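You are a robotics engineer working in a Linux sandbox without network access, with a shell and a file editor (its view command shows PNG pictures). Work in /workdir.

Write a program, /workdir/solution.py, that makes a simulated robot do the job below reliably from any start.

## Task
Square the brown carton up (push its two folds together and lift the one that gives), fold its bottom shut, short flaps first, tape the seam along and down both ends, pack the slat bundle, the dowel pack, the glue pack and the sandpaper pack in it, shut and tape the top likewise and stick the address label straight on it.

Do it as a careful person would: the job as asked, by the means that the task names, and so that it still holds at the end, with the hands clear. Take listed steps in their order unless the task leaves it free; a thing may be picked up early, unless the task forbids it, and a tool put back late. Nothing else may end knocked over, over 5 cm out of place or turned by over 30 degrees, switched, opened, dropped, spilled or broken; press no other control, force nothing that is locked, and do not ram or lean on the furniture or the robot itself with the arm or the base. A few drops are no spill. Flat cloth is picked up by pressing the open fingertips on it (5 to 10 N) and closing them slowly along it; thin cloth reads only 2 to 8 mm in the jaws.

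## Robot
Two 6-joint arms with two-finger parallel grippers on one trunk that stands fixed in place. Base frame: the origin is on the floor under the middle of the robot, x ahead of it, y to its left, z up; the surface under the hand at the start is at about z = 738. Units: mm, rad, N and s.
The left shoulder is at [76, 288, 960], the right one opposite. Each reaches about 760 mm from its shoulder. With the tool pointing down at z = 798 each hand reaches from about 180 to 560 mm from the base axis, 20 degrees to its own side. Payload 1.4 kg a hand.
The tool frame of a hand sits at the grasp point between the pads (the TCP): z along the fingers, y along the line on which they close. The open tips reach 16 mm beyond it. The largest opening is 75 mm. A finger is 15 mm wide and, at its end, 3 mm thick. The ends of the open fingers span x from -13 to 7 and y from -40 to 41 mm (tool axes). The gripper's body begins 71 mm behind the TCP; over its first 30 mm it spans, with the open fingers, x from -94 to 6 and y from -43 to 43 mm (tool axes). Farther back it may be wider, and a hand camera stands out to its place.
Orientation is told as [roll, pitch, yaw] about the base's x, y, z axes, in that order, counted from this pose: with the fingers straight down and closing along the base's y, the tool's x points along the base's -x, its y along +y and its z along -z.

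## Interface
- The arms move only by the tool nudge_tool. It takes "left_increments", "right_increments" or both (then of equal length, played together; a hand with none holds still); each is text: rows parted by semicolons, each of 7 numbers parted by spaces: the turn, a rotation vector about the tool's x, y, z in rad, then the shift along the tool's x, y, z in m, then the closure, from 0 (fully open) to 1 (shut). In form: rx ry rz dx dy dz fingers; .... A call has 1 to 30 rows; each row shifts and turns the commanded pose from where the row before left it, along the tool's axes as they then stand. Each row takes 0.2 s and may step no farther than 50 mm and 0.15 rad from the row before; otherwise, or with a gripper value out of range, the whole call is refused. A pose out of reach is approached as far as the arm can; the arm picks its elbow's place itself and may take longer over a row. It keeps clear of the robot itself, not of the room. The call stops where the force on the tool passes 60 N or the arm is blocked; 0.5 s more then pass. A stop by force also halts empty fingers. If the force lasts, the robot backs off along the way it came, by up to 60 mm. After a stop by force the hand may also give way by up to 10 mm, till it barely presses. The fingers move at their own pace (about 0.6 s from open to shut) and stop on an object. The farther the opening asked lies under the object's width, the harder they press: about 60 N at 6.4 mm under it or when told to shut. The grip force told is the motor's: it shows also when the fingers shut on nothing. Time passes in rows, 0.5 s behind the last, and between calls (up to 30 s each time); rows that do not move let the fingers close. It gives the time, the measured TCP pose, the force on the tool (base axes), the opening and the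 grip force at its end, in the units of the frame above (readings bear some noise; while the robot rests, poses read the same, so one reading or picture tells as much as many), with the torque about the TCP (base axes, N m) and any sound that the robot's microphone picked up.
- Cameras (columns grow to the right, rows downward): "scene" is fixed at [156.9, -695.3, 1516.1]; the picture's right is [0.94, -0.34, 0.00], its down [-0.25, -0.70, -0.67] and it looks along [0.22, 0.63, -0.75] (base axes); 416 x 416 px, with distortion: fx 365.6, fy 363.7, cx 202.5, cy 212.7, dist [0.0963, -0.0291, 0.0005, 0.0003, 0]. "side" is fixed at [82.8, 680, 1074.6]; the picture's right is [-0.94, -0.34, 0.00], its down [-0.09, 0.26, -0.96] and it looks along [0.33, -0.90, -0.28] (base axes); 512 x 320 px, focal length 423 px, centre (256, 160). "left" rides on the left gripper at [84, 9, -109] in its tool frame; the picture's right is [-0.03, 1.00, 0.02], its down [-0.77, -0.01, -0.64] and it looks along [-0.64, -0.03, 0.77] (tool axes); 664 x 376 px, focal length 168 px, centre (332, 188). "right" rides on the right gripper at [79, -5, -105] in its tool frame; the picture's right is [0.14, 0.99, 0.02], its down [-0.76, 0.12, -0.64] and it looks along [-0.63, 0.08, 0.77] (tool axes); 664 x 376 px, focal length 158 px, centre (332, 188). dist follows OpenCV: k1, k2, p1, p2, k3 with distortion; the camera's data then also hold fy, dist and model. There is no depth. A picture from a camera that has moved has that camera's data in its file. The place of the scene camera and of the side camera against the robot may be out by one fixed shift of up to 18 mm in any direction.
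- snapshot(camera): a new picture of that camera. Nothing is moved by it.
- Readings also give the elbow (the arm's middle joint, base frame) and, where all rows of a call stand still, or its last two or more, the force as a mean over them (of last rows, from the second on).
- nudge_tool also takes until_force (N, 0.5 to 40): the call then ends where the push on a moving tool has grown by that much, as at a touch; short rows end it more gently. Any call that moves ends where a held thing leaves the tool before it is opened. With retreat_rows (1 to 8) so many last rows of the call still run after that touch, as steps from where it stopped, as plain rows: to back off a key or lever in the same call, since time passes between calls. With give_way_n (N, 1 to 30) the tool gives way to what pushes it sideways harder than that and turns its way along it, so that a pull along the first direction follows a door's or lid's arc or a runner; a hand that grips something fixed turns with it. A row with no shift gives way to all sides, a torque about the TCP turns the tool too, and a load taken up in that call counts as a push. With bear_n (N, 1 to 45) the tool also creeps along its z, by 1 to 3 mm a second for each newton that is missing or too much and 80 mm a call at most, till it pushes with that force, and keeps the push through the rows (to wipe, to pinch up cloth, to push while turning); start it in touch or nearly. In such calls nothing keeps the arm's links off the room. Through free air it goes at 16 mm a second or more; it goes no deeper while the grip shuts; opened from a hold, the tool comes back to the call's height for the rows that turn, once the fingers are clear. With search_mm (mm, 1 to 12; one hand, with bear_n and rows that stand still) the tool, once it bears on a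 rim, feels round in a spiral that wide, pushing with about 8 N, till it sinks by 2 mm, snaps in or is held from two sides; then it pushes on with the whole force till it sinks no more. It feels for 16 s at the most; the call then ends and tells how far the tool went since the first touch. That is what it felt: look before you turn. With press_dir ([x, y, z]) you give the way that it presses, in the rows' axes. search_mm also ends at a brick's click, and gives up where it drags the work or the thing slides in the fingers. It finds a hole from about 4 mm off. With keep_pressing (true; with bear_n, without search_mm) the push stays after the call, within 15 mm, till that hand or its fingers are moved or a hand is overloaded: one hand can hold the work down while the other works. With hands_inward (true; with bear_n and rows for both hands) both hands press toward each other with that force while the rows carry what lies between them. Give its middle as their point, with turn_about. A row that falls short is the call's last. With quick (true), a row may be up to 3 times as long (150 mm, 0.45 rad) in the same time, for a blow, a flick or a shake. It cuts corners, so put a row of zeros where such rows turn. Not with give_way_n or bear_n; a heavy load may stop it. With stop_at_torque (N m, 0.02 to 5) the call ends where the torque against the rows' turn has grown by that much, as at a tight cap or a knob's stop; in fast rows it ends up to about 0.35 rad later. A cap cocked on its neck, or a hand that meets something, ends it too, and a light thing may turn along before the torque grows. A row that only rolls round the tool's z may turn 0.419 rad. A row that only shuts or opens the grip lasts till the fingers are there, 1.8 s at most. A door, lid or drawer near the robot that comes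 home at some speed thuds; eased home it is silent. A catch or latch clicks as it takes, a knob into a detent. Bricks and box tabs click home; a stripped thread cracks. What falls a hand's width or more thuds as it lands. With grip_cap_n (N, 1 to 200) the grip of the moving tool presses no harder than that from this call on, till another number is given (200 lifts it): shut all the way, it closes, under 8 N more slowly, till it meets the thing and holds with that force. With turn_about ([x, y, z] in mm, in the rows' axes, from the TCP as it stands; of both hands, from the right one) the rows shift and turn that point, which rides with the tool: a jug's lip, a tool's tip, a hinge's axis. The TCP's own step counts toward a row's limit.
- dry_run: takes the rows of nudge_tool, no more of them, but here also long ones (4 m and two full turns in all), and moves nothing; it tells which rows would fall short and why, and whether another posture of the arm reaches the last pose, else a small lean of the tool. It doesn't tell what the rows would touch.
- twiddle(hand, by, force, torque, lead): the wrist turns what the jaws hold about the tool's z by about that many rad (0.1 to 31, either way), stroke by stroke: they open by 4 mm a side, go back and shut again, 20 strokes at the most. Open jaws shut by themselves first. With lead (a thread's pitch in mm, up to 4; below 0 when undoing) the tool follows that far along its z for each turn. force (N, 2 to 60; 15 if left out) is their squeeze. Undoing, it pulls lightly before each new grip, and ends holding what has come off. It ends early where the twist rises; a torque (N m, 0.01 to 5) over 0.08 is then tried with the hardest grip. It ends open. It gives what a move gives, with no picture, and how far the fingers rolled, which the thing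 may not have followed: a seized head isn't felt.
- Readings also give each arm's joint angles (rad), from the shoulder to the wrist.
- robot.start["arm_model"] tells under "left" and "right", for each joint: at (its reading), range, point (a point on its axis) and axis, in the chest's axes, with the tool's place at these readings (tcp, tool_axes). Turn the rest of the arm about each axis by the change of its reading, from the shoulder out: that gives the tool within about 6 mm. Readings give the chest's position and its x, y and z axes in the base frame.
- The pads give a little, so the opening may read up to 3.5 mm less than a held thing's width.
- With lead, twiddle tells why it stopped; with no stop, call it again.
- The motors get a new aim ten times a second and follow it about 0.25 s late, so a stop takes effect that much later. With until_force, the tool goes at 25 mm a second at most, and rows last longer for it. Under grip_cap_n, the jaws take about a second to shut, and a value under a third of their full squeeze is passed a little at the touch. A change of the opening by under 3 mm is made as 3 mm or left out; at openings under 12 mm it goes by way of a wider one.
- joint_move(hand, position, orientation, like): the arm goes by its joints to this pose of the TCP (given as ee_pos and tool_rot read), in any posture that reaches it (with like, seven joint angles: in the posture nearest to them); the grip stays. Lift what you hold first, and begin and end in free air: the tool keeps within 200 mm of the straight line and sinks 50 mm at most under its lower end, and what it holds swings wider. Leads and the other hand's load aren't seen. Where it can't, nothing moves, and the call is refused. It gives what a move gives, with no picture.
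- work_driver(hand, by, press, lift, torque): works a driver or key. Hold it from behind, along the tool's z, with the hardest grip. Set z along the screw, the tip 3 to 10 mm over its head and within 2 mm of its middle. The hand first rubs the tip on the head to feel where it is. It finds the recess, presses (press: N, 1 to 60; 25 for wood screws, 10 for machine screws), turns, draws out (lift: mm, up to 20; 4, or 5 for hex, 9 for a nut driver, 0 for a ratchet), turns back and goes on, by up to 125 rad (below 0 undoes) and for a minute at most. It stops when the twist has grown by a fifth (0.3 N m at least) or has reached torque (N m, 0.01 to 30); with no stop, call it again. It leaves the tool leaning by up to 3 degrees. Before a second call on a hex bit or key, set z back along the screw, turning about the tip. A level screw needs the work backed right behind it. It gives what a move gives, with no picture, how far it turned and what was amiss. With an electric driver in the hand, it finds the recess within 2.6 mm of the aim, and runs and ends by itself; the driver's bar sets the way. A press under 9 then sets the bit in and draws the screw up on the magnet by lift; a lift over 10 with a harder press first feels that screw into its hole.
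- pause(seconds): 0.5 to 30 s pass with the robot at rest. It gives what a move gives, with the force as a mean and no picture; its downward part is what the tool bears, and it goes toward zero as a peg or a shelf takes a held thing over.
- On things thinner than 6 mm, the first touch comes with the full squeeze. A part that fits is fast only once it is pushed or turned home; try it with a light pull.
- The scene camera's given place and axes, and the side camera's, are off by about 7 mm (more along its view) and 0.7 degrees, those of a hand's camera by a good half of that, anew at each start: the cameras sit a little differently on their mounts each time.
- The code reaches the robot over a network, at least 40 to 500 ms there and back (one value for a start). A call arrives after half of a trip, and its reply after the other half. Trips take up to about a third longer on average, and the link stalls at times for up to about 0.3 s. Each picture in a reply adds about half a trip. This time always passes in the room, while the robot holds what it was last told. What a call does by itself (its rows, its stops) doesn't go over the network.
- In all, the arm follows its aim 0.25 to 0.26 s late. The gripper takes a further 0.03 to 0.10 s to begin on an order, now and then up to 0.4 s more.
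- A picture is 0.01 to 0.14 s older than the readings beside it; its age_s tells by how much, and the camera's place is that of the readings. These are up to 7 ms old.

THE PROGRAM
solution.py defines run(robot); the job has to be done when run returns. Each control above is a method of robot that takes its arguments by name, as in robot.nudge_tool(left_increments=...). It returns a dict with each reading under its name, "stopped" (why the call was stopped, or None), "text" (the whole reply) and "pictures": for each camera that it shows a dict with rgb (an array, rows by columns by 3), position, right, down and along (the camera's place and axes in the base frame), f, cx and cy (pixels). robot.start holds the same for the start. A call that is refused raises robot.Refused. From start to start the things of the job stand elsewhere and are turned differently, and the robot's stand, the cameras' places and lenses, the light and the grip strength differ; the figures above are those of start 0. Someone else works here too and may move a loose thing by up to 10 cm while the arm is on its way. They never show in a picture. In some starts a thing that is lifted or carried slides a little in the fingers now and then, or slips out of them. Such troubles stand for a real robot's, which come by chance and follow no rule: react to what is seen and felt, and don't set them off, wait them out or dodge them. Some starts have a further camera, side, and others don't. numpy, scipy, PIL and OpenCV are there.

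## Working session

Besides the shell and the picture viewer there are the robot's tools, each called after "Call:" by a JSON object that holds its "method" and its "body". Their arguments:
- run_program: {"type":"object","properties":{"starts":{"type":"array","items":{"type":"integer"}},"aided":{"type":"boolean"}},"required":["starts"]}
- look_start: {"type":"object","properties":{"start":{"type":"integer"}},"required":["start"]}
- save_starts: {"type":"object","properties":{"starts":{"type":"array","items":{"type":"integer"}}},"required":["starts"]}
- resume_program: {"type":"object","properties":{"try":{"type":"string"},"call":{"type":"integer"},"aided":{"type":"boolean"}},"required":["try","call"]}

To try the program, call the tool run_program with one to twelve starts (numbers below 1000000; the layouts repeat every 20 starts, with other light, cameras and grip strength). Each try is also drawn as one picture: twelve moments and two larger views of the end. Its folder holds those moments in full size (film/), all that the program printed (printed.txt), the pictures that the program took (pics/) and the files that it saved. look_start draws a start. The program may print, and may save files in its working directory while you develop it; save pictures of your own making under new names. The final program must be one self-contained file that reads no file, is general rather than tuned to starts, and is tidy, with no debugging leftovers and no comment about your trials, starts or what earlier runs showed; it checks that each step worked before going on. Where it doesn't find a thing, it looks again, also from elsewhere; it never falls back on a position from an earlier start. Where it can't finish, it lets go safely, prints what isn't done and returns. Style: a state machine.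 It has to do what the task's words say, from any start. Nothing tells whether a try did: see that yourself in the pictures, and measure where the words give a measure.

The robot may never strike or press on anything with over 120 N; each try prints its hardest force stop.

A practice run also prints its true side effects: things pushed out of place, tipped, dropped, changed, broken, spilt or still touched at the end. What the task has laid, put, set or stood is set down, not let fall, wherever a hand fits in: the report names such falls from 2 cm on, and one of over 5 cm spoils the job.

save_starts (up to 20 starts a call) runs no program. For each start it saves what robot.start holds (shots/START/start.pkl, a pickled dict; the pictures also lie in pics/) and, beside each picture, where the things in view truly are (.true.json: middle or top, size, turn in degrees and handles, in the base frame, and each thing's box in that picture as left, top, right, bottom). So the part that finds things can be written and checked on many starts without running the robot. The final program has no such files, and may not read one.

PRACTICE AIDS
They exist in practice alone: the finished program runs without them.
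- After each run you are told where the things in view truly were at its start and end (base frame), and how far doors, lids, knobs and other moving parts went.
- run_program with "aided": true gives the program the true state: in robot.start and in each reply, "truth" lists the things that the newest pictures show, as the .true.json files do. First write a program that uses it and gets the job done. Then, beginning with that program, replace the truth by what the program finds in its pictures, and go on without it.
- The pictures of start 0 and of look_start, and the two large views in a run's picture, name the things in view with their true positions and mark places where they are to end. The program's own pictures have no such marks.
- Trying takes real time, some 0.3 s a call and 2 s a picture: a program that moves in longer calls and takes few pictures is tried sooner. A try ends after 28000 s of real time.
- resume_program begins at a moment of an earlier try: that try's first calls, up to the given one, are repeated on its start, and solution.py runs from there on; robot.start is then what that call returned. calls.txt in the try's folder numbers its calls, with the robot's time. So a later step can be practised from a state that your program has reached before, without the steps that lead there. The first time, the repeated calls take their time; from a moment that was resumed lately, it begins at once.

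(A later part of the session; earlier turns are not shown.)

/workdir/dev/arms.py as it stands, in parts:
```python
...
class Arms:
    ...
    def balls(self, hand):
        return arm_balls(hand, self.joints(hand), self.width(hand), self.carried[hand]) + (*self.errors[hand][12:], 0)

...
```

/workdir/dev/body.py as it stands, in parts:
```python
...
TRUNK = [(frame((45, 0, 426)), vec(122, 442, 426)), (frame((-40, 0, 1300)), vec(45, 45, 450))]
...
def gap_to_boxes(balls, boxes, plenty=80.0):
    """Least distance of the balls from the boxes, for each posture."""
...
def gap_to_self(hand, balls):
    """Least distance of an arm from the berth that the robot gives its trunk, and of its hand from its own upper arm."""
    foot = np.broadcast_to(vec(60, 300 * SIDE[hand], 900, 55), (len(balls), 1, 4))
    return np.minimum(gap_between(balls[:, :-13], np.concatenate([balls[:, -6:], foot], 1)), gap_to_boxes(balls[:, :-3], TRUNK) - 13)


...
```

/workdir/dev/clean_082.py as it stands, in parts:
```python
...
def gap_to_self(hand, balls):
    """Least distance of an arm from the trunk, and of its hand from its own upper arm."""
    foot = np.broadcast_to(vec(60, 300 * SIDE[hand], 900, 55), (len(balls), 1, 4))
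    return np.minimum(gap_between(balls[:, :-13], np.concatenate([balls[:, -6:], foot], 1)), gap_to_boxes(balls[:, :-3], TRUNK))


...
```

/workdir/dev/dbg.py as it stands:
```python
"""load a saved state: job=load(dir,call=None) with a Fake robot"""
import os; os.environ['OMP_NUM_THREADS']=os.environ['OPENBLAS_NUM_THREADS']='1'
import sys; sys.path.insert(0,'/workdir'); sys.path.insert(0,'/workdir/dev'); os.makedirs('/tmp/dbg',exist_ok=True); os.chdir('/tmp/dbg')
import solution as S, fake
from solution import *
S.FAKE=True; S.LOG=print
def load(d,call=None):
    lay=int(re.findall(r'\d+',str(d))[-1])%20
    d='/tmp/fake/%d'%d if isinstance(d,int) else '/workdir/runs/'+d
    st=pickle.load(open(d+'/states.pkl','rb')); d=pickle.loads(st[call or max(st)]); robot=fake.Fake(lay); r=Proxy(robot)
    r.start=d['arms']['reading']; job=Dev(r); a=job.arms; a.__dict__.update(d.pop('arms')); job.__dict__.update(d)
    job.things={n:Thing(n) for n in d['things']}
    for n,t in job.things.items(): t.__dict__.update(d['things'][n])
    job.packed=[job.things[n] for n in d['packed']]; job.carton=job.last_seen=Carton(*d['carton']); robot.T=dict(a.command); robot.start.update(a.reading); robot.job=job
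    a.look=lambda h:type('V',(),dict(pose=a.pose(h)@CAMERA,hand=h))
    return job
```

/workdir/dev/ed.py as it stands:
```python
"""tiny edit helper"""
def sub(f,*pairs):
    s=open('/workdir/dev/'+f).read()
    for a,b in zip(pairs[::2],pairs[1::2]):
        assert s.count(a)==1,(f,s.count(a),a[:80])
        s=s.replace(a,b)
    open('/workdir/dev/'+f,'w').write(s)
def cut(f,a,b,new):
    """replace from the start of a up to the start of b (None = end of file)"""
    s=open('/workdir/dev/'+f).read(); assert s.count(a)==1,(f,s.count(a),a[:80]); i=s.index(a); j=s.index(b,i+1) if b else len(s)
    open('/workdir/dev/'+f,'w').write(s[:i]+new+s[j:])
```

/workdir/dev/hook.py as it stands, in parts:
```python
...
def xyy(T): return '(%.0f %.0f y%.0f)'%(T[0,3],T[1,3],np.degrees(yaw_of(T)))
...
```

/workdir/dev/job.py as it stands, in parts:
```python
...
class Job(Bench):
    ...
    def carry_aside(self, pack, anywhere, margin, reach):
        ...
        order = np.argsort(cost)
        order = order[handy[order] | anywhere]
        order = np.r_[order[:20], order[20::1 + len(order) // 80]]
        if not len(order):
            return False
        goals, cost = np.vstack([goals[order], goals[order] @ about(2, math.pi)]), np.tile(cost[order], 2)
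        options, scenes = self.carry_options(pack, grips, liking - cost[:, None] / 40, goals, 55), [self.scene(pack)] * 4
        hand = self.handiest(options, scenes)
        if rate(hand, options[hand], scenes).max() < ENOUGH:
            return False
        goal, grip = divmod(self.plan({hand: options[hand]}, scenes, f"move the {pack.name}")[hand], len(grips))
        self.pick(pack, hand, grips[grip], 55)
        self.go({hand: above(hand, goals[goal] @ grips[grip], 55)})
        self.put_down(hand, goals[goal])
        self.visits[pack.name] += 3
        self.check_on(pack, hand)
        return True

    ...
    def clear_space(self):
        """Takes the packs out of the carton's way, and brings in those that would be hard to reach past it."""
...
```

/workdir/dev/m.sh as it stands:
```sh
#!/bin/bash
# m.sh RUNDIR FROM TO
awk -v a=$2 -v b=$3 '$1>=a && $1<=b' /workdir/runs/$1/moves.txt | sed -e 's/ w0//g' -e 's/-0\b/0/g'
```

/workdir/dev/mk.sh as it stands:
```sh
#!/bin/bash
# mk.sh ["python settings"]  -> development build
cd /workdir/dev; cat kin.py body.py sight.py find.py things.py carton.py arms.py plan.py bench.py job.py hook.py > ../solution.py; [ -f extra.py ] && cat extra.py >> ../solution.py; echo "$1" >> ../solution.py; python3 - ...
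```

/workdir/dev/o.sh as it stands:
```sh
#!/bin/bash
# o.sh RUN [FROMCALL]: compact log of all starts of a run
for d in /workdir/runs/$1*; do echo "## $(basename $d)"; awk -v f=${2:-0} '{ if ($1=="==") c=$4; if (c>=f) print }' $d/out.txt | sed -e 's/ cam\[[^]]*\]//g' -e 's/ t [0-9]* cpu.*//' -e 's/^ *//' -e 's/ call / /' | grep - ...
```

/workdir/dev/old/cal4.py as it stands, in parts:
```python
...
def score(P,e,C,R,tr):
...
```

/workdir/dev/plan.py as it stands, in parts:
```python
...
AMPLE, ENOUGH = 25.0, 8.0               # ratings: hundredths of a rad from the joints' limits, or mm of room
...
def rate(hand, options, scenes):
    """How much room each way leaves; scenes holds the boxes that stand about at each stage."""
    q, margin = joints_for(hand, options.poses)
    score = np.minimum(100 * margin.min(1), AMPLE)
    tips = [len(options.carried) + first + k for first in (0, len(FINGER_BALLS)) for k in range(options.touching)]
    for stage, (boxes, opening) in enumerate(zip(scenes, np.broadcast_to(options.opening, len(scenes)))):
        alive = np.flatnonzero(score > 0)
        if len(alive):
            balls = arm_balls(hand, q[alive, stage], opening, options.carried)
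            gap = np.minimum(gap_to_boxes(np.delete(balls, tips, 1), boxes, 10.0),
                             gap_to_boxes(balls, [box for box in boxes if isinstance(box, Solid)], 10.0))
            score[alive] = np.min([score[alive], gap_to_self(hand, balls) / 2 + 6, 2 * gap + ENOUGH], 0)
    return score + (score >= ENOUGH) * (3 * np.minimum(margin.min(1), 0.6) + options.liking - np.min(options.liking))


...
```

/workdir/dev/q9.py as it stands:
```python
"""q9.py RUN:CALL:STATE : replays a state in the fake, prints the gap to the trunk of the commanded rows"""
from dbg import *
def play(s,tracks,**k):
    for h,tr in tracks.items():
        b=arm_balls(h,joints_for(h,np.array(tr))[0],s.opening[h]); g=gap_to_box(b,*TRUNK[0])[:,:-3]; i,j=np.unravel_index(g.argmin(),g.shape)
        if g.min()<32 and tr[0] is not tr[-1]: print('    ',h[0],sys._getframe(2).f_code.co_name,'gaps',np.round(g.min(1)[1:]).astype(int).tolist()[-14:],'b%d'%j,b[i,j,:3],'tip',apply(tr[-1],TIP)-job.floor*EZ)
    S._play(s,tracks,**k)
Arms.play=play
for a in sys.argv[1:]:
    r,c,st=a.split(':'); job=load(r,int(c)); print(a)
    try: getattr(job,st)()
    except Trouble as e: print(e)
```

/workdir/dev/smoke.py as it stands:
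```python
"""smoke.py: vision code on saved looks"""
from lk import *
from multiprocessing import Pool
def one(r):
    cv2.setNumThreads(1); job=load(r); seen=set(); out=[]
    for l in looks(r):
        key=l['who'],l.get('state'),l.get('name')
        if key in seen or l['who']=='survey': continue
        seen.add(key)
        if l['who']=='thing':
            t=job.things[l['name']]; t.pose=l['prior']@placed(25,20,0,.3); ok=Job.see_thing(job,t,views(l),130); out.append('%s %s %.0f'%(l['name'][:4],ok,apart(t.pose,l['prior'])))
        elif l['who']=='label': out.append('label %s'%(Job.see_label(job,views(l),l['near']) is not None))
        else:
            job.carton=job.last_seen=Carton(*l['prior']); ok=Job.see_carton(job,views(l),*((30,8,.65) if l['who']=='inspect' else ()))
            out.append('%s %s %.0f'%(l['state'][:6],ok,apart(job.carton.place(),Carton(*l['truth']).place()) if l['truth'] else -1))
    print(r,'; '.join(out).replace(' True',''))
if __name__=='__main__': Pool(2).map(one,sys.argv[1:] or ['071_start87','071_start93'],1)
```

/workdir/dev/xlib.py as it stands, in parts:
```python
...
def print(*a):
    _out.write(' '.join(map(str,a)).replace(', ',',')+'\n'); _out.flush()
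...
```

```bash
cd /workdir/dev; python3 - <<'E'
import pickle
for s in (154,169,147):
    print(s,sorted(pickle.load(open(f'/workdir/runs/089_start{s}/states.pkl','rb'))))
E
python3 q9.py 089_start154:124:lay_out 089_start169:94:clear_space 2>&1 | cut -c1-200; sed -n 1,45p /workdir/runs/089_start154/out.txt | cut -c1-190
```

```text
154 [0, 32, 48, 64, 80, 97, 114, 124, 141, 160, 176, 197, 217, 237]
169 [0, 32, 48, 64, 80, 94, 123, 152, 181, 203, 235, 263, 293]
147 [0, 32, 49, 65, 81, 97, 114, 159, 173, 188, 204, 221, 347]
089_start154:124:lay_out
   0 plan push it along 37 l az-36 tilt20 cam[-10 1 -3] r az-154 tilt30 cam[-0 -10 2]
     r travel gaps [116, 134, 124, 110, 98, 92, 90, 81, 68, 55, 41, 32, 29, 29] b3 [205 -454 833] tip [188 -471 54]
     l travel gaps [96, 97, 95, 94, 94, 94, 96, 97, 101, 101, 101, 102, 103, 103] b7 [202 31 857] tip [417 -102 62]
     r shove gaps [29, 29, 29] b0 [192 -466 770] tip [190 -468 29]
     r feel_table gaps [29, 29, 28, 28] b0 [191 -466 734] tip [189 -468 -7]
     r feel_table gaps [28, 28] b0 [191 -466 732] tip [189 -468 -8]
     r shove gaps [98, 104, 110, 116, 121, 127, 133, 138, 144, 149, 155, 160, 166, 167] b0 [195 -460 733] tip [343 -338 -13]
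089_start169:94:clear_space
== survey call 0 t 0 cpu 0
   found tape 4/0.86 labe 3/1.14 sand 3/0.95 dowe 2/0.88 glue 2/0.81 slat 0/0.60 floor err 1.8
== choose_places call 32 t 43 cpu 48
   floor 735.3 C(203 -219 y-120 p90 s88|0 0 0 0) flat(380 0 y-90) work(380 -10 y-65) facing(380 -10 y-88)
== clear_space call 32 t 43 cpu 49
   32 plan move the slat bundle 45 l az-38 tilt30 cam[-7 5 -5]
   35 see slat  1 True (425 177 y142) d4 err [-3 2 -0] fit 0.67/0.60
     part 1.54 0.39 
   48 see slat  1 True (577 224 y120) d5 err [-3 8 0] fit 0.54/0.60
== clear_space call 48 t 97 cpu 49
   48 plan move the sandpaper pack 61 r az0 tilt0 cam[-7 -7 0]
   51 see sandp 1 True (413 -268 y41) d3 err [-0 -1 -1] fit 0.83/0.95
     part 1.91 0.60 
   64 see sandp 1 True (360 -440 y60) d1 err [-2 -2 0] fit 0.87/0.95
== clear_space call 64 t 120 cpu 50
   64 plan move the glue pack 46 r az28 tilt12 cam[5 -9 0]
   67 see glue  1 True (581 -80 y118) d3 err [-0 1 0] fit 0.96/0.81
     part 1.42 0.80 
   80 see glue  1 True (383 -643 y59) d6 err [-3 -3 -1] fit 0.90/0.81
== clear_space call 80 t 147 cpu 51
   81 plan move the dowel pack 61 l az-74 tilt15 cam[-3 9 -3]
   84 see dowel 1 True (443 -19 y106) d1 err [-1 -2 -0] fit 0.77/0.88
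     part 1.21 0.56 
   97 see dowel 1 True (418 379 y-180) d3 err [-3 3 0] fit 0.77/0.88
== clear_space call 97 t 173 cpu 52
== lay_out call 97 t 173 cpu 52
   97 plan push it along 12 l az-72 tilt10 cam[-8 -5 0] r az0 tilt0 cam[3 10 0]
   104 glance C(204 -225 y-119 p90 s95|0 0 0 0) q0.83 !! true C(206 -216 y-120 p90 s88|0 0 0 0) 
TROUBLE 107 lay_out the fingers have come down on something 12 slide_carton>shove>feel_table
     peek 108 axis 90 C(206 -216 y-120 p90 s88|0 0 0 0)  [414 -87 1] [191 -473 18]
== recover call 108 t 194 cpu 54
   114 inspect C(205 -219 y-121 p90 s85|0 0 -0 -0) q0.58
== lay_out call 114 t 205 cpu 55
   114 plan push it along 34 l az-36 tilt20 cam[-10 1 -3] r az19 tilt40 cam[-8 3 -6]
   118 glance C(205 -219 y-121 p90 s85|0 0 -0 -0) q0.18 !! FAILED
TROUBLE 118 lay_out the carton has moved 34 slide_carton>shove>check>glance
== recover call 118 t 218 cpu 56
   124 inspect C(206 -219 y-121 p90 s86|0 0 -1 -0) q0.58
== lay_out call 124 t 230 cpu 56
   124 plan push it along 34 l az-36 tilt20 cam[-10 1 -3] r az19 tilt40 cam[-8 3 -6]
   128 glance C(206 -219 y-121 p90 s86|0 0 -1 -0) q0.25 !! FAILED
   >> 132 right hand out of reach, approached as far as the arm can: row 3 (row 3: the arm would meet the robot's body; short by 5.0 mm and 0.0 rad)
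TROUBLE 132 lay_out the move ended early: out of reach 34 slide_carton>shove>move>play>play
     peek 133 axis 90 C(206 -216 y-121 p90 s88|0 0 -1 -0)  [413 -100 8] [195 -461 5]
== recover call 133 t 248 cpu 57
```

View /workdir/runs/089_start154/film.png

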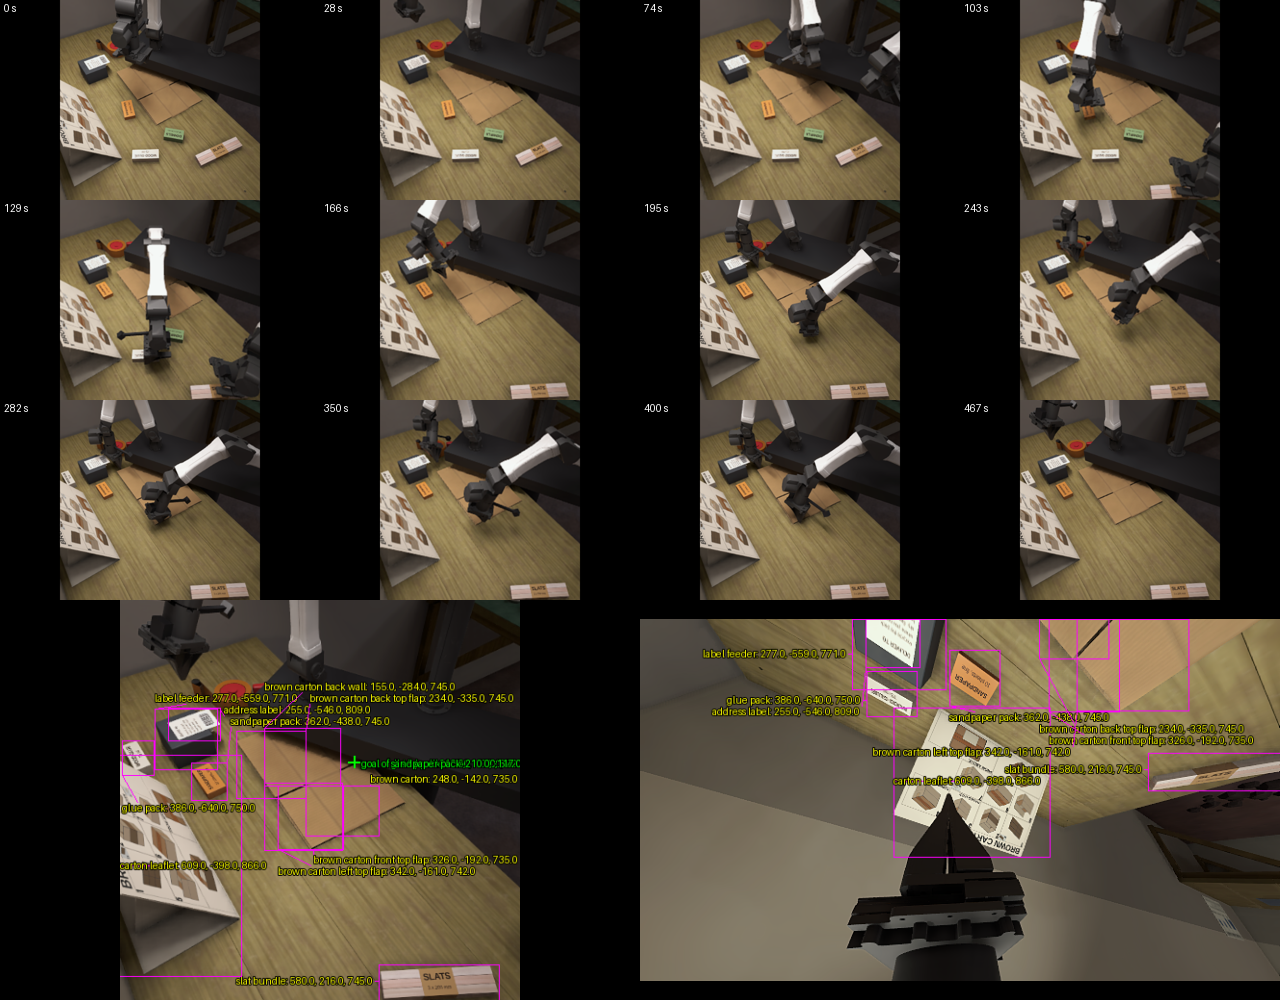

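```bash
cd /workdir/dev; rm -f /tmp/fake/*/places.pkl; python3 smoke.py 2>&1 | tail -3; cat fk.sh; timeout 560 ./fk.sh 2>&1 | cut -c1-170
```

```text
071_start93 slat 93; recove 3; sand 4; glue 85; dowe 2; lay_ou 2; lay_ou 2; square 3; square 3; stand_ 6; stand_ False 200
   label (12 -6 y-5) q0.70 None
071_start87 slat 3; sand 4; glue 5; dowe 5; lay_ou 7; lay_ou 5; square 1; square 3; stand_ 2; stand_ 4; fold_s 3; fold_s 3; fold_l 3; fold_l 1; tape 3; tape 6; check_ 4; turn_r 2; turn_r 3; tip_ov 2; tip_ov 2; pack 3; pack 2; labe 3; lay_la 2; label; check_ 2
#!/bin/bash
cd /workdir/dev; python3 fake.py $* | grep -v 'lim 0 DONE'; cat /tmp/fake/*/out.txt | grep ' plan ' | sed -E 's/.*plan //; s/ [lr] az.*//' | awk '{v=$NF; $NF=""; n[$0]++; if(!($0 in m)||v<m[$0])m[$0]=v} END{for(k in n)printf "%s%d/%d; ", k,n[k],m[k]}'
2 == recover call 240 t 0 cpu 18 lim 0 STOP recover
5 == withdraw call 657 t 0 cpu 56 lim 3 DONE
14 == recover call 61 t 0 cpu 17 lim 0 STOP recover
crease a flap 148/14; push it along 217/13; fold the flaps 167/10; pin the label 18/26; pack the slat bundle 97/32; tape the seam 72/17; take the label 18/20; move the sl
```

```bash
cd /workdir/dev; for i in 2 14; do tail -8 /tmp/fake/$i/out.txt | cut -c1-200; done; grep -B3 '!!' /tmp/fake/5/out.txt | cut -c1-160 | head -12;  cat /tmp/fake/*/out.txt | grep ' plan ' | sed -E 's/.*plan //; s/ [lr] az.*//' | awk '{v=$NF; $NF=""; n[$0]++; if(!($0 in m)||v<m[$0])m[$0]=v} END{for(k in n)printf "%s%d/%d; ", k,n[k],m[k]}'
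```

```text
     push 58 F2.0 -> 58 r62 slid 0
     push 75 F2.9 -> 74 r62 slid 0
     push 91 F3.8 -> 90 r62 slid 0
== fold_long call 237 t 0 cpu 17
== ready_gun call 237 t 0 cpu 17
TROUBLE 240 ready_gun there is no room to move the tape gun 3 shift_gun>plan>plan
== recover call 240 t 0 cpu 18
STOP recover
   58 plan push it along 14 l az-72 tilt10 cam[-8 -5 0] r az-154 tilt30 cam[-0 -10 2]
     why right [601 -139 813] az60 tilt42 cam[-4 -6 -7] q [0.18, 0.95, 1.2, 0.46, 1.04, -0.72] m 0.83 self 67 box 11 ball 7 gap 36 other 272
     why right [193 -473 799] az-154 tilt30 cam[-0 -10 2] q [-0.42, 0.35, 2.42, 0.73, 1.96, -1.85] m 0.21 self 13 box 6 ball 2 gap 12 other 521
     why right [601 -139 813] az60 tilt42 cam[-4 -6 -7] q [0.18, 0.95, 1.2, 0.46, 1.04, -0.72] m 0.83 self 67 box 11 ball 7 gap 36 other 519
     why right [193 -473 799] az-154 tilt30 cam[-0 -10 2] q [-0.42, 0.35, 2.42, 0.73, 1.96, -1.85] m 0.21 self 13 box 6 ball 2 gap 12 other 540
TROUBLE 61 lay_out the right arm finds no free way 14 slide_carton>shove>go>travel
== recover call 61 t 0 cpu 17
STOP recover
   58 plan push it along 29 l az144 tilt10 cam[-1 10 1] r az144 tilt10 cam[-4 -9 -0]
== clear_space call 70 t 0 cpu 8
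== square call 70 t 0 cpu 8
!! limit left [-0.62, 1.24, 0.83, 1.7, 0.97, -0.91]
   >> 103 !! limit left [-0.62, 1.1, 1.06, 1.52, 0.97, -0.91]
   >> 107 !! limit left [-0.38, 0.89, 1.07, 1.52, 1.14, -0.83]
crease a flap 148/14; push it along 217/13; fold the flaps 167/10; pin the label 18/26; pack the slat bundle 97/32; tape the seam 72/17; take the label 18/20; move the slat bundle 100/30; pack the glue pack 97/30; press the label down 18/36; move the glue pack 95/31; turn the carton over 18/32; move the carton 191/14; move the dowel pack 95/17; move the sandpaper pack 86/35; pack the dowel pack 96/20; pack the sandpaper pack 97/33; move the tape gun 26/52; 
```

```bash
cd /workdir/dev; cat > e1.py <<'E'
from ed import *
sub('body.py','''    """Least distance of an arm from the berth that the robot gives its trunk, and of its hand from its own upper arm."""''','''    """Least distance of an arm from the trunk, and of its hand from its own upper arm."""''',
 'gap_to_boxes(balls[:, :-3], TRUNK) - 13)','gap_to_boxes(balls[:, :-3], TRUNK))')
sub('plan.py','''    """How much room each way leaves; scenes holds the boxes that stand about at each stage."""''',
'''    """How much room each way leaves; scenes holds the boxes that stand about at each stage. Ways close by the robot come last."""''',
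'''    score = np.minimum(100 * margin.min(1), AMPLE)
''','''    score, own_gap = np.minimum(100 * margin.min(1), AMPLE), np.full(len(q), 100.0)
''',
'''            score[alive] = np.min([score[alive], gap_to_self(hand, balls) / 2 + 6, 2 * gap + ENOUGH], 0)
    return score + (score >= ENOUGH) * (3 *''','''            own_gap[alive] = np.minimum(own_gap[alive], gap_to_self(hand, balls))
            score[alive] = np.min([score[alive], np.interp(own_gap[alive], (-12, 4, 17, 38), (0, ENOUGH, 11, AMPLE)), 2 * gap + ENOUGH], 0)
    return score + (score >= ENOUGH) * (own_gap > 17) * (3 *''')
E
python3 e1.py; ./mk.sh "TROUBLES=30"; rm -f /tmp/fake/*/places.pkl; python3 q9.py 089_start154:124:lay_out 089_start154:97:lay_out 089_start169:94:clear_space 2>&1 | cut -c1-200;  timeout 540 ./fk.sh 2>&1 | cut -c1-570
```

```text
089_start154:124:lay_out
   0 plan push it along 37 l az-36 tilt20 cam[-10 1 -3] r az-154 tilt30 cam[-0 -10 2]
     r travel gaps [116, 134, 124, 110, 98, 92, 90, 81, 68, 55, 41, 32, 29, 29] b3 [205 -454 833] tip [188 -471 54]
     l travel gaps [96, 97, 95, 94, 94, 94, 96, 97, 101, 101, 101, 102, 103, 103] b7 [202 31 857] tip [417 -102 62]
     r shove gaps [29, 29, 29] b0 [192 -466 770] tip [190 -468 29]
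     r feel_table gaps [29, 29, 28, 28] b0 [191 -466 734] tip [189 -468 -7]
     r feel_table gaps [28, 28] b0 [191 -466 732] tip [189 -468 -8]
     r shove gaps [98, 104, 110, 116, 121, 127, 133, 138, 144, 149, 155, 160, 166, 167] b0 [195 -460 733] tip [343 -338 -13]
089_start154:97:lay_out
   0 plan push it along 15 l az-72 tilt10 cam[-8 -5 0] r az-154 tilt30 cam[-0 -10 2]
     r travel gaps [110, 105, 96, 86, 77, 68, 59, 49, 41, 32, 27, 29] b0 [197 -456 800] tip [187 -472 54]
     r shove gaps [29, 28, 28] b1 [199 -462 781] tip [189 -468 29]
     r feel_table gaps [28, 28, 28, 28] b1 [198 -462 745] tip [189 -468 -7]
     r feel_table gaps [28, 28] b1 [198 -462 743] tip [189 -468 -8]
     r shove gaps [98, 103, 109, 115, 120, 126, 132, 137, 143, 149, 154, 160, 165, 167] b0 [194 -460 733] tip [342 -338 -13]
089_start169:94:clear_space
7 == withdraw call 686 t 0 cpu 50 lim 3 DONE
crease a flap 160/14; push it along 228/13; fold the flaps 180/10; pin the label 20/26; pack the slat bundle 99/32; tape the seam 80/17; take the label 20/20; move the slat bundle 100/30; pack the glue pack 99/30; press the label down 20/36; move the glue pack 95/31; turn the carton over 20/32; move the carton 196/14; move the dowel pack 95/10; move the sandpaper pack 85/35; pack the dowel pack 98/20; pack the sandpaper pack 99/33; move the tape gun 30/9; 
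```

```bash
cd /workdir/dev; grep -n "plan move the dowel pack 1\|plan move the tape gun [0-9] \|plan move the tape gun 1" /tmp/fake/*/out.txt | cut -c1-150; sed -n 3,32p /workdir/runs/089_start169/out.txt | cut -c1-160; cat > t1.py <<'E'
from dbg import *
job=load('089_start169',94)
print({n:xyy(t.pose) for n,t in job.things.items()}, job.visits)
print(job.clear_space())
E
python3 t1.py
```

```text
/tmp/fake/1029/out.txt:14:   54 plan move the dowel pack 17 l az-48 tilt43 cam[-2 7 -7]
/tmp/fake/14/out.txt:67:   240 plan move the tape gun 10 r az126 tilt15 cam[-6 8 3]
/tmp/fake/2/out.txt:66:   241 plan move the tape gun 9 r az52 tilt23 cam[-10 0 -2]
/tmp/fake/2/out.txt:227:   631 plan move the tape gun 10 r az-108 tilt23 cam[9 3 -2]
/tmp/fake/9/out.txt:14:   57 plan move the dowel pack 10 l az-40 tilt43 cam[-3 7 -7]
== choose_places call 32 t 53 cpu 50
   floor 737.6 C(419 -181 y-83 p90 s88|0 0 0 0) flat(380 0 y-90) work(380 -10 y-65) facing(380 -10 y-88)
== clear_space call 32 t 53 cpu 51
   32 plan move the slat bundle 69 l az0 tilt0 cam[-10 1 0]
   35 see slat  1 True (381 155 y-7) d1 err [1 0 0] fit 0.66/0.54
     part 1.34 0.76 
   48 see slat  1 True (399 462 y0) d3 err [-2 3 0] fit 0.63/0.54
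== clear_space call 48 t 112 cpu 53
   48 plan move the sandpaper pack 58 l az0 tilt0 cam[-7 -7 0]
   51 see sandp 1 True (423 291 y46) d2 err [-1 -0 1] fit 0.91/0.87
     part 1.66 1.64 
   64 see sandp 1 True (561 340 y100) d1 err [1 1 -0] fit 0.89/0.87
== clear_space call 64 t 138 cpu 53
   64 plan move the glue pack 46 l az-47 tilt15 cam[-7 7 -3]
   67 see glue  1 True (542 182 y134) d1 err [-0 -0 1] fit 0.69/0.62
     part 1.87 0.96 
   80 see glue  1 True (440 378 y179) d3 err [-0 2 0] fit 0.60/0.62
== clear_space call 80 t 166 cpu 54
== lay_out call 80 t 166 cpu 54
   80 plan push it along 21 l az0 tilt0 cam[-9 -5 0] r az-144 tilt20 cam[-8 -6 3]
   85 glance C(421 -181 y-84 p90 s87|0 -1 -1 1) q0.73
   94 inspect C(382 -4 y-89 p90 s87|0 -0 -1 1) q0.73
== clear_space call 94 t 196 cpu 56
   95 plan move the dowel pack 23 l az-40 tilt43 cam[-3 7 -7]
   98 see dowel 1 True (624 -21 y127) d5 err [-1 -0 0] fit 0.71/0.82
   >> 104 left hand out of reach, approached as far as the arm can: row 6 (row 6: the arm would meet the robot's body; short by 5.0 mm and 0.0 rad)
TROUBLE 104 clear_space the move ended early: out of reach 23 <genexpr>>shift_pack>carry_aside>put_down>move>play>play
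     peek 105 axis 90 C(383 -3 y-89 p90 s88|0 0 0 0)  [235 -312 33] [159 -606 319]
== recover call 105 t 222 cpu 57
   >> 106 left hand out of reach, approached as far as the arm can: row 1 (row 1: the arm would meet the robot's body; short by 5.0 mm and 0.017 rad)
{'tape gun': '(314 -517 y58)', 'label': '(599 -435 y-33)', 'leaflet': '(715 -146 y-9)', 'sandpaper pack': '(561 340 y100)', 'dowel pack': '(628 -22 y127)', 'glue pack': '(440 378 y179)', 'slat bundle': '(399 462 y0)'} Counter({'clear_space': 4, 'slat bundle': 3, 'sandpaper pack': 3, 'glue pack': 3, 'survey': 1, 'choose_places': 1, 'lay_out': 1})
<bound method Job.square of <solution.Dev object at 0x7fea86046ba0>>
```

```bash
cd /workdir/dev; cat top.py | head -30; ls /workdir/runs/089_start169/film
```

```text
"""top.py STATE [strips] dirs... : top views at the first start of a state -> pics/z.png"""
from dbg import *
def draw(job,title,W=300):
    k=W/1400; im=np.full((int(800*k),W,3),255,np.uint8)
    def poly(T,h,c,t=1):
        p=apply(T,np.array([(-1,-1,0),(1,-1,0),(1,1,0),(-1,1,0)])*h); cv2.polylines(im,[np.int32(np.c_[W/2-p[:,1]*k,(800-p[:,0])*k]*16)],True,c,t,cv2.LINE_AA,4)
    poly(job.table,TABLE_HALF,(120,120,120)); poly(*TRUNK[0],(0,0,0))
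    for T,h in job.work_zones() if job.places else []: poly(T,h,(200,230,200))
    col={'tape gun':(0,0,220),'slat bundle':(0,170,200),'dowel pack':(0,140,0),'glue pack':(220,60,0),'sandpaper pack':(0,110,255)}
    for n,t in job.things.items():
        for b in t.boxes()[:1 if n=='leaflet' else 9]: poly(*b,col.get(n,(160,0,160)))
    poly(*job.footprint(job.carton),(30,70,120)); cv2.putText(im,title,(2,12),0,.45,(0,0,0)); return im
def at(d,state):
    p='/tmp/fake/%d'%d if isinstance(d,int) else '/workdir/runs/'+d
    st=pickle.load(open(p+'/states.pkl','rb')); c=[k for k in sorted(st) if pickle.loads(st[k])['state']==state or state=='square' and pickle.loads(st[k])['state']=='clear_space'][-1 if state!='square' else -2:]
    return load(d,c[0] if c else None)
if __name__=='__main__':
    ds=[int(a) if a.isdigit() else a for a in sys.argv[2:]] or range(20); ims=[draw(at(d,sys.argv[1]),str(d),300 if len(ds)>4 else 500) for d in ds]; c=min(4,len(ims))
    while len(ims)%c: ims.append(ims[0]*0)
    cv2.imwrite('/workdir/pics/z.png',np.vstack([np.hstack(ims[i:i+c]) for i in range(0,len(ims),c)]))
00_0s.png
01_25s.png
02_91s.png
03_114s.png
04_146s.png
05_204s.png
06_236s.png
07_324s.png
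08_384s.png
09_429s.png
10_533s.png
11_570s.png
```

```bash
cd /workdir/dev; cat > e1.py <<'E'
from ed import *
sub('plan.py','''np.interp(own_gap[alive], (-12, 4, 17, 38), (0, ENOUGH, 11, AMPLE)), 2 * gap + ENOUGH], 0)
    return score + (score >= ENOUGH) * (own_gap > 17) * (3 * np.minimum(margin.min(1), 0.6) + options.liking - np.min(options.liking))''',
'''own_gap[alive] / 2 + 6, 2 * gap + ENOUGH], 0)
    score += (score >= ENOUGH) * (3 * np.minimum(margin.min(1), 0.6) + options.liking - np.min(options.liking))
    return np.where(own_gap > 17, score, np.minimum(score, ENOUGH + (score - ENOUGH) / 40))''')
sub('job.py','''        if rate(hand, options[hand], scenes).max() < ENOUGH:
            return False
        goal, grip''','''        if rate(hand, options[hand], scenes).max() < 11:
            return False
        goal, grip''')
E
python3 e1.py; ./mk.sh "TROUBLES=30"; rm -f /tmp/fake/*/places.pkl; timeout 540 ./fk.sh 2 9 14 5 2>&1 | cut -c1-570; grep -n "plan .*dowel" /tmp/fake/9/out.txt
```

```text
crease a flap 160/14; push it along 228/13; fold the flaps 180/10; pin the label 20/26; pack the slat bundle 99/32; tape the seam 80/17; take the label 20/20; move the slat bundle 100/30; pack the glue pack 99/30; press the label down 20/36; move the glue pack 95/31; turn the carton over 20/32; move the carton 196/14; move the dowel pack 95/17; move the sandpaper pack 85/35; pack the dowel pack 98/20; pack the sandpaper pack 99/33; move the tape gun 30/9; 
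127:   385 plan move the dowel pack 40 l az-40 tilt43 cam[-3 7 -7]
129:   396 plan pack the dowel pack 43 l az-100 tilt15 cam[2 10 -3]
```

```bash
cd /workdir/dev; ./o.sh 089_start147 160 | head -30 | cut -c1-190; ./mk.sh "RESUME=('/workdir/runs/089_start147',188,'stand_up'); STOP=('fold_short',0)"
```

```text
## 089_start147
== recover 166
173 inspect C(388 98 y-100 p90 s0|0 -3 1 3) q0.63
== stand_up 173
173 plan move the carton 32 r az54 tilt75
188 inspect C(364 52 y-88 p0 s16|0 2 -1 8) q0.52
== stand_up 188
190 plan move the carton 29 l az-87 tilt60
204 inspect C(411 96 y-67 p0 s15|0 -4 -2 1) q0.57
== stand_up 204
207 plan move the carton 30 l az-68 tilt30
221 inspect C(339 101 y-39 p0 s14|1 -9 0 -1) q0.60
== stand_up 221
221 plan move the carton 29 l az-44 tilt60
235 inspect C(380 -10 y-65 p0 s5|1 -6 0 -1) q0.17 !! FAILED !! true C(287 45 y-68 p0 s14|0 -6 1 -1) TILT 45 
240 inspect C(380 -10 y-65 p0 s5|1 -6 0 -1) q0.16 !! FAILED !! true C(293 53 y-66 p0 s14|0 -6 0 -1) TILT 41 
245 inspect C(380 -10 y-65 p0 s5|1 -6 0 -1) q0.15 !! FAILED !! true C(293 53 y-66 p0 s14|0 -6 0 -1) TILT 41 
TROUBLE 245 stand_up the carton isn't found 29 inspect
peek 246 axis 41 C(293 53 y-66 p0 s14|0 -6 0 -1) TILT 41  [513 226 227] [217 -209 291]
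== recover 246
253 inspect C(380 -10 y-65 p0 s5|1 -6 0 -1) q0.09 !! FAILED !! true C(293 53 y-66 p0 s14|0 -6 1 -1) TILT 41 
258 inspect C(380 -10 y-65 p0 s5|1 -6 0 -1) q0.23 !! FAILED !! true C(293 53 y-66 p0 s14|1 -6 1 -1) TILT 41 
263 inspect C(380 -10 y-65 p0 s5|1 -6 0 -1) q0.16 !! FAILED !! true C(284 2 y-91 p90 s30|0 -2 0 3) TILT 29 
TROUBLE 263 recover the carton isn't found 29 inspect
peek 264 axis 59 C(284 2 y-91 p90 s31|0 -2 0 3) TILT 29  [512 229 224] [220 -123 286]
== recover 264
271 inspect C(380 -10 y-65 p0 s5|1 -6 0 -1) q0.13 !! FAILED !! true C(285 1 y-91 p90 s31|0 -5 1 2) TILT 30 
276 inspect C(380 -10 y-65 p0 s5|1 -6 0 -1) q0.23 !! FAILED !! true C(290 22 y-91 p90 s15|1 -6 1 -1) TILT 30 
281 inspect C(380 -10 y-65 p0 s5|1 -6 0 -1) q0.08 !! FAILED !! true C(290 22 y-91 p90 s15|0 -6 1 2) TILT 30 
TROUBLE 281 recover the carton isn't found 29 inspect
```

Call:
{"method": "resume_program", "body": {"try": "089_start147", "call": 188, "aided": true}}

```text
start 147: the program ran to its end; ended at 754 s after 158 calls; force stops 0; side effects: none; picture: runs/090_start147/film.png
truly, at the start (base frame, mm): brown carton middle [343.0, -137.0, 735.0], turned -115.0 degrees; slat bundle middle [357.0, 106.0, 745.0], turned 26.0 degrees; brown carton inside top [302.0, -119.0, 822.0], turned -115.0 degrees; dowel pack middle [539.0, 117.0, 749.0], turned 43.0 degrees; glue pack middle [610.0, -22.0, 750.0], turned 19.0 degrees; sandpaper pack middle [443.0, 288.0, 745.0], turned -82.0 degrees; address label middle [522.0, -434.0, 809.0], turned -105.0 degrees; brown carton back wall middle [272.0, -292.0, 745.0], turned to 178.0 degrees (shut 90.0, open 0.0); brown carton back top flap middle [357.0, -331.0, 745.0], turned to 0.0 degrees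 (shut 90.0, open 0.0); brown carton left bottom flap middle [276.0, -68.0, 742.0], turned to 0.0 degrees (shut 90.0, open 0.0); brown carton left wall middle [357.0, -105.0, 742.0], turned to 2.0 degrees (shut 90.0, open 0.0); brown carton front top flap middle [428.0, -176.0, 735.0], turned to 0.0 degrees (shut 90.0, open 0.0); brown carton back bottom flap middle [187.0, -252.0, 745.0], turned to 0.0 degrees (shut 90.0, open 0.0); brown carton left top flap middle [439.0, -143.0, 742.0], turned to 0.0 degrees (shut 90.0, open 0.0); brown carton front bottom flap middle [257.0, -98.0, 735.0], turned to 0.0 degrees (shut 90.0, open 0.0); label feeder middle [547.0, -440.0, 771.0], turned -105.0 degrees
truly, at the end (base frame, mm): brown carton middle [296.0, -33.0, 870.0], turned -64.0 degrees; slat bundle middle [317.0, 360.0, 745.0], turned 80.0 degrees; brown carton inside top [374.0, 6.0, 915.0], turned -64.0 degrees; dowel pack middle [539.0, 380.0, 749.0], turned 81.0 degrees; glue pack middle [559.0, -276.0, 750.0], turned -79.0 degrees; sandpaper pack middle [442.0, 397.0, 745.0], turned -20.0 degrees; address label middle [522.0, -434.0, 809.0], turned -105.0 degrees; brown carton left bottom flap middle [326.0, 104.0, 960.0], turned to -0.0 degrees (shut 90.0, open 0.0); brown carton front bottom flap middle [296.0, -33.0, 964.0], turned to -0.5 degrees (shut 90.0, open 0.0); brown carton right bottom flap middle [433.0, -115.0, 960.0], turned to 0.0 degrees (shut 90.0, open 0.0); brown carton right wall middle [433.0, -115.0, 870.0], turned to 81.5 degrees (shut 90.0, open 0.0); brown carton left wall middle [326.0, 104.0, 870.0], turned to 81.5 degrees (shut 90.0, open 0.0); brown carton back bottom flap middle [467.0, 24.0, 963.0], turned to -7.9 degrees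 (shut 90.0, open 0.0); brown carton right top flap middle [433.0, -115.0, 780.0], turned to 0.0 degrees (shut 90.0, open 0.0); brown carton front top flap middle [297.0, -32.0, 776.0], turned to 0.8 degrees (shut 90.0, open 0.0); brown carton back wall middle [462.0, 21.0, 870.0], turned to 98.5 degrees (shut 90.0, open 0.0)
truly, parts that move: brown carton back wall turns from 90 (shut) to 0 (open) degrees: 178 at the start, 45 to 178 on the way, 98.5 at the end; brown carton back top flap turns from 90 (shut) to 0 (open) degrees: 0 at the start, 0 to 1.3 on the way, 1 at the end; brown carton left bottom flap turns from 90 (shut) to 0 (open) degrees: 0 at the start, 0 to 0 on the way, -0 at the end; brown carton left wall turns from 90 (shut) to 0 (open) degrees: 2 at the start, 2 to 135 on the way, 81.5 at the end; brown carton front top flap turns from 90 (shut) to 0 (open) degrees: 0 at the start, 0 to 4.3 on the way, 0.8 at the end; brown carton back bottom flap turns from 90 (shut) to 0 (open) degrees: 0 at the start, -20.9 to 0 on the way, -7.9 at the end; brown carton left top flap turns from 90 (shut) to 0 (open) degrees: 0 at the start, 0 to 2.7 on the way, 1.2 at the end; brown carton front bottom flap turns from 90 (shut) to 0 (open) degrees: 0 at the start, -1.6 to 0.6 on the way, -0.5 at the end
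```

```bash
cd /workdir/dev; cat /workdir/runs/090_start147/out.txt | cut -c1-170; ./m.sh 090_start147 192 200 | cut -c1-220; cat carton.py | sed -n 1,76p
```

```text
== stand_up call 188 t 0 cpu 1
   190 plan move the carton 32 l az-87 tilt60 cam[0 5 -9]
   194 glance C(367 54 y-89 p0 s17|1 -5 3 0) q0.56
   204 inspect C(360 11 y-66 p0 s15|-0 -7 -2 1) q0.68
== stand_up call 204 t 470 cpu 5
   204 plan move the carton 32 l az-70 tilt60 cam[-3 4 -9]
   208 glance C(361 14 y-66 p0 s14|-0 -8 3 0) q0.68
   218 inspect C(359 7 y-65 p0 s14|-0 -9 -1 3) q0.66
== stand_up call 218 t 497 cpu 9
   220 plan move the carton 35 l az-70 tilt30 cam[-4 8 -5]
   224 glance C(362 5 y-66 p0 s13|0 -10 -2 1) q0.70
   234 inspect C(383 -19 y-64 p0 s11|2 -10 -1 -0) q0.70
== stand_up call 234 t 535 cpu 15
   234 plan move the carton 32 l az-70 tilt61 cam[-4 4 -9]
   238 glance C(383 -19 y-65 p0 s11|2 -9 -2 -0) q0.73
   248 inspect C(357 9 y-65 p0 s11|0 -9 -1 2) q0.71
== stand_up call 248 t 564 cpu 17
   248 plan move the carton 32 l az-70 tilt60 cam[-3 4 -9]
   252 glance C(357 11 y-65 p0 s10|1 -9 0 -1) q0.69
   262 inspect C(364 2 y-65 p0 s11|0 -10 -1 2) q0.72
== stand_up call 262 t 591 cpu 22
   262 plan move the carton 35 l az-68 tilt30 cam[-4 8 -5]
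   266 glance C(364 1 y-65 p0 s10|1 -11 -3 0) q0.69
   276 inspect C(384 -16 y-64 p0 s10|1 -11 -1 -2) q0.70
== stand_up call 276 t 618 cpu 27
   276 plan move the carton 32 l az-70 tilt61 cam[-4 4 -9]
   280 glance C(383 -15 y-64 p0 s9|1 -9 1 -2) q0.73
   290 inspect C(361 3 y-63 p0 s9|1 -10 -1 -1) q0.70
== stand_up call 290 t 647 cpu 30
   290 plan move the carton 35 l az-60 tilt30 cam[-4 8 -5]
   294 glance C(361 3 y-63 p0 s9|1 -11 -3 -0) q0.73
   304 inspect C(375 -7 y-65 p0 s8|1 -11 -2 -1) q0.64
== stand_up call 304 t 672 cpu 35
   304 plan move the carton 35 l az-64 tilt30 cam[-4 8 -5]
   308 glance C(374 -9 y-65 p0 s8|2 -12 -4 1) q0.69
   318 inspect C(387 -21 y-65 p0 s8|1 -11 -2 -1) q0.68
== stand_up call 318 t 699 cpu 38
   318 plan move the carton 32 l az-71 tilt61 cam[-4 4 -9]
   322 glance C(388 -21 y-64 p0 s8|1 -9 0 -1) q0.72
   332 inspect C(362 -3 y-63 p0 s8|1 -10 -1 -1) q0.70
== stand_up call 332 t 727 cpu 41
   332 plan move the carton 35 l az-63 tilt30 cam[-4 8 -5]
   336 glance C(362 -3 y-64 p0 s7|2 -11 -2 1) q0.72
   346 inspect C(380 -8 y-64 p0 s8|2 -10 -1 -0) q0.66
== stand_up call 346 t 753 cpu 46
== fold_short call 346 t 753 cpu 46
STOP fold_short
192 l [442 98 284] e[-1 0 3] F[-2 0 0] w40
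195 l [455 51 257] e[-1 2 3] F[-2 0 0] w40
196 l [456 51 256] e[0 2 2] F[0 0 2] w2
197 l [449 49 257] e[-7 3 3] F[-1 2 4] w2
198 l [454 48 258] e[-2 1 5] F[0 0 1] w30
199 l [439 91 280] e[1 1 -1] F[2 0 0] w30
200 l [361 179 256] e[1 1 -2] F[0 -1 0] w30


# ---------------------------------------------------------------- the carton
SQUARE = math.pi / 2
REACH_OF_WALL, HINGE_HEIGHT, FLAP, TOP = (122.0, 87.0), (46.5, 50.5), 86.0, 52.5


class Carton(NamedTuple):
    """Its x runs along the seam and its z toward the end in work. That end points up, or sideways at a square pitch.

    The sides are numbered round z from +x, so 0 and 2 bear the short flaps. A flap's angle grows as it is folded in."""
    x: float
    y: float
    floor: float
    yaw: float
    pitch: float = 0.0
    shear: float = 0.0
    flap0: float = 0.0
    flap1: float = 0.0
    flap2: float = 0.0
    flap3: float = 0.0
    other_flaps: float = 0.0

    def angle(self, side):
        return self[6 + side]

    def is_shut(self):
        return min(self.flap1, self.flap3) > rad(80)

    def folded(self, sides, angle):
        return self._replace(**{f"flap{side}": angle for side in sides})

    def moved(self, place):
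        return self._replace(x=place[..., 0, 3], y=place[..., 1, 3], yaw=yaw_of(place))

    def place(self):
        return placed(self.x, self.y, self.floor, self.yaw)

    def lowest_edge(self):
        """How far the edge that it is tipped over lies beside its middle and under it."""
        aside, under = REACH_OF_WALL[1] * np.cos(self.shear) + 2, TOP + (FLAP - 2) * np.cos(self.other_flaps)
        return under * np.sin(self.pitch) - aside * np.cos(self.pitch), aside * np.sin(self.pitch) + under * np.cos(self.pitch)

    def foot(self):
        return placed(0, self.lowest_edge()[0], 0)

    def off_the_trunk(self):
        (trunk, half), rim = TRUNK[0], apply(self.pose(), [(x, -89, z) for x in (-124, 124) for z in range(-50, 141, 10)])
        front, _, top = trunk[:3, 3] + half + 14
        return self._replace(x=self.x + np.minimum(front - rim[:, 0], 2 * (top - rim[:, 2]) + 20).max(initial=0))

    def pose(self):
        return placed(self.x, self.y, self.floor + self.lowest_edge()[1], self.yaw) @ about(0, self.pitch)

    def hinge(self, side, angle=0.0):
        """The pose of a flap at this angle: x out of its outer face, z from the middle of the hinge to its edge."""
        reach, height = REACH_OF_WALL[side % 2], HINGE_HEIGHT[side % 2]
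        wall = (placed(reach * np.sin(self.shear), reach * np.cos(self.shear), height, SQUARE) if side % 2
                else placed(reach, 0, height, -self.shear))
        return self.pose() @ about(2, math.pi * (side // 2)) @ wall @ about(1, -angle)

    def boxes(self, without=(), berth=0.0):
        """Its walls and flaps but those of some sides, with a berth round the long flaps."""
        boxes = []
        for side in range(4):
            hinge, width, height = self.hinge(side), REACH_OF_WALL[1 - side % 2], HINGE_HEIGHT[side % 2]
            flap = vec(2, width - 4, FLAP / 2)
            boxes += [(hinge @ placed(0, 0, -height), vec(2, width, height)),
                      (hinge @ placed(0, 0, -2 * height) @ about(1, self.other_flaps) @ placed(0, 0, -FLAP / 2), flap)]
            if side not in without:
                boxes.append((hinge @ about(1, -self.angle(side)) @ placed(0, 0, FLAP / 2), flap + berth * (side % 2)))
        return boxes

    def leeway(self, reach):
        """How far each of its values may be off, if its place may be off by reach mm."""
        shear = 0.02 if self.other_flaps else min(reach / 90, 0.4) if self.pitch else 0.06
```

```bash
cd /workdir/dev; for d in /workdir/runs/08[89]_start*; do echo -n "$(basename $d): "; awk '/^== /{st=$2} /inspect C/ && (st=="stand_up"||st=="square"){match($0,/p[0-9]+ s-?[0-9]+/); printf "%s%s ", (st=="square"?"Q":""), substr($0,RSTART,RLENGTH)} /^== tip_over/{exit}' $d/out.txt | sed 's/p0 s//g; s/p90 s/L/g'; echo; done
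```

```text
088_start156: 
089_start147: QL39 QL-0 16 15 14 5 5 5 
089_start154: 
089_start160: QL39 QL0 13 7 4 3 
089_start161: QL37 QL0 5 2 
089_start162: QL40 QL-0 L6 8 1 
089_start163: QL39 QL0 6 6 
089_start165: QL38 QL-1 6 1 
089_start166: QL39 QL-0 7 4 
089_start167: QL39 QL2 10 -5 
089_start169: 
089_start171: QL36 QL-1 11 3 3 
089_start176: QL39 QL0 17 16 16 16 14 16 1 
```

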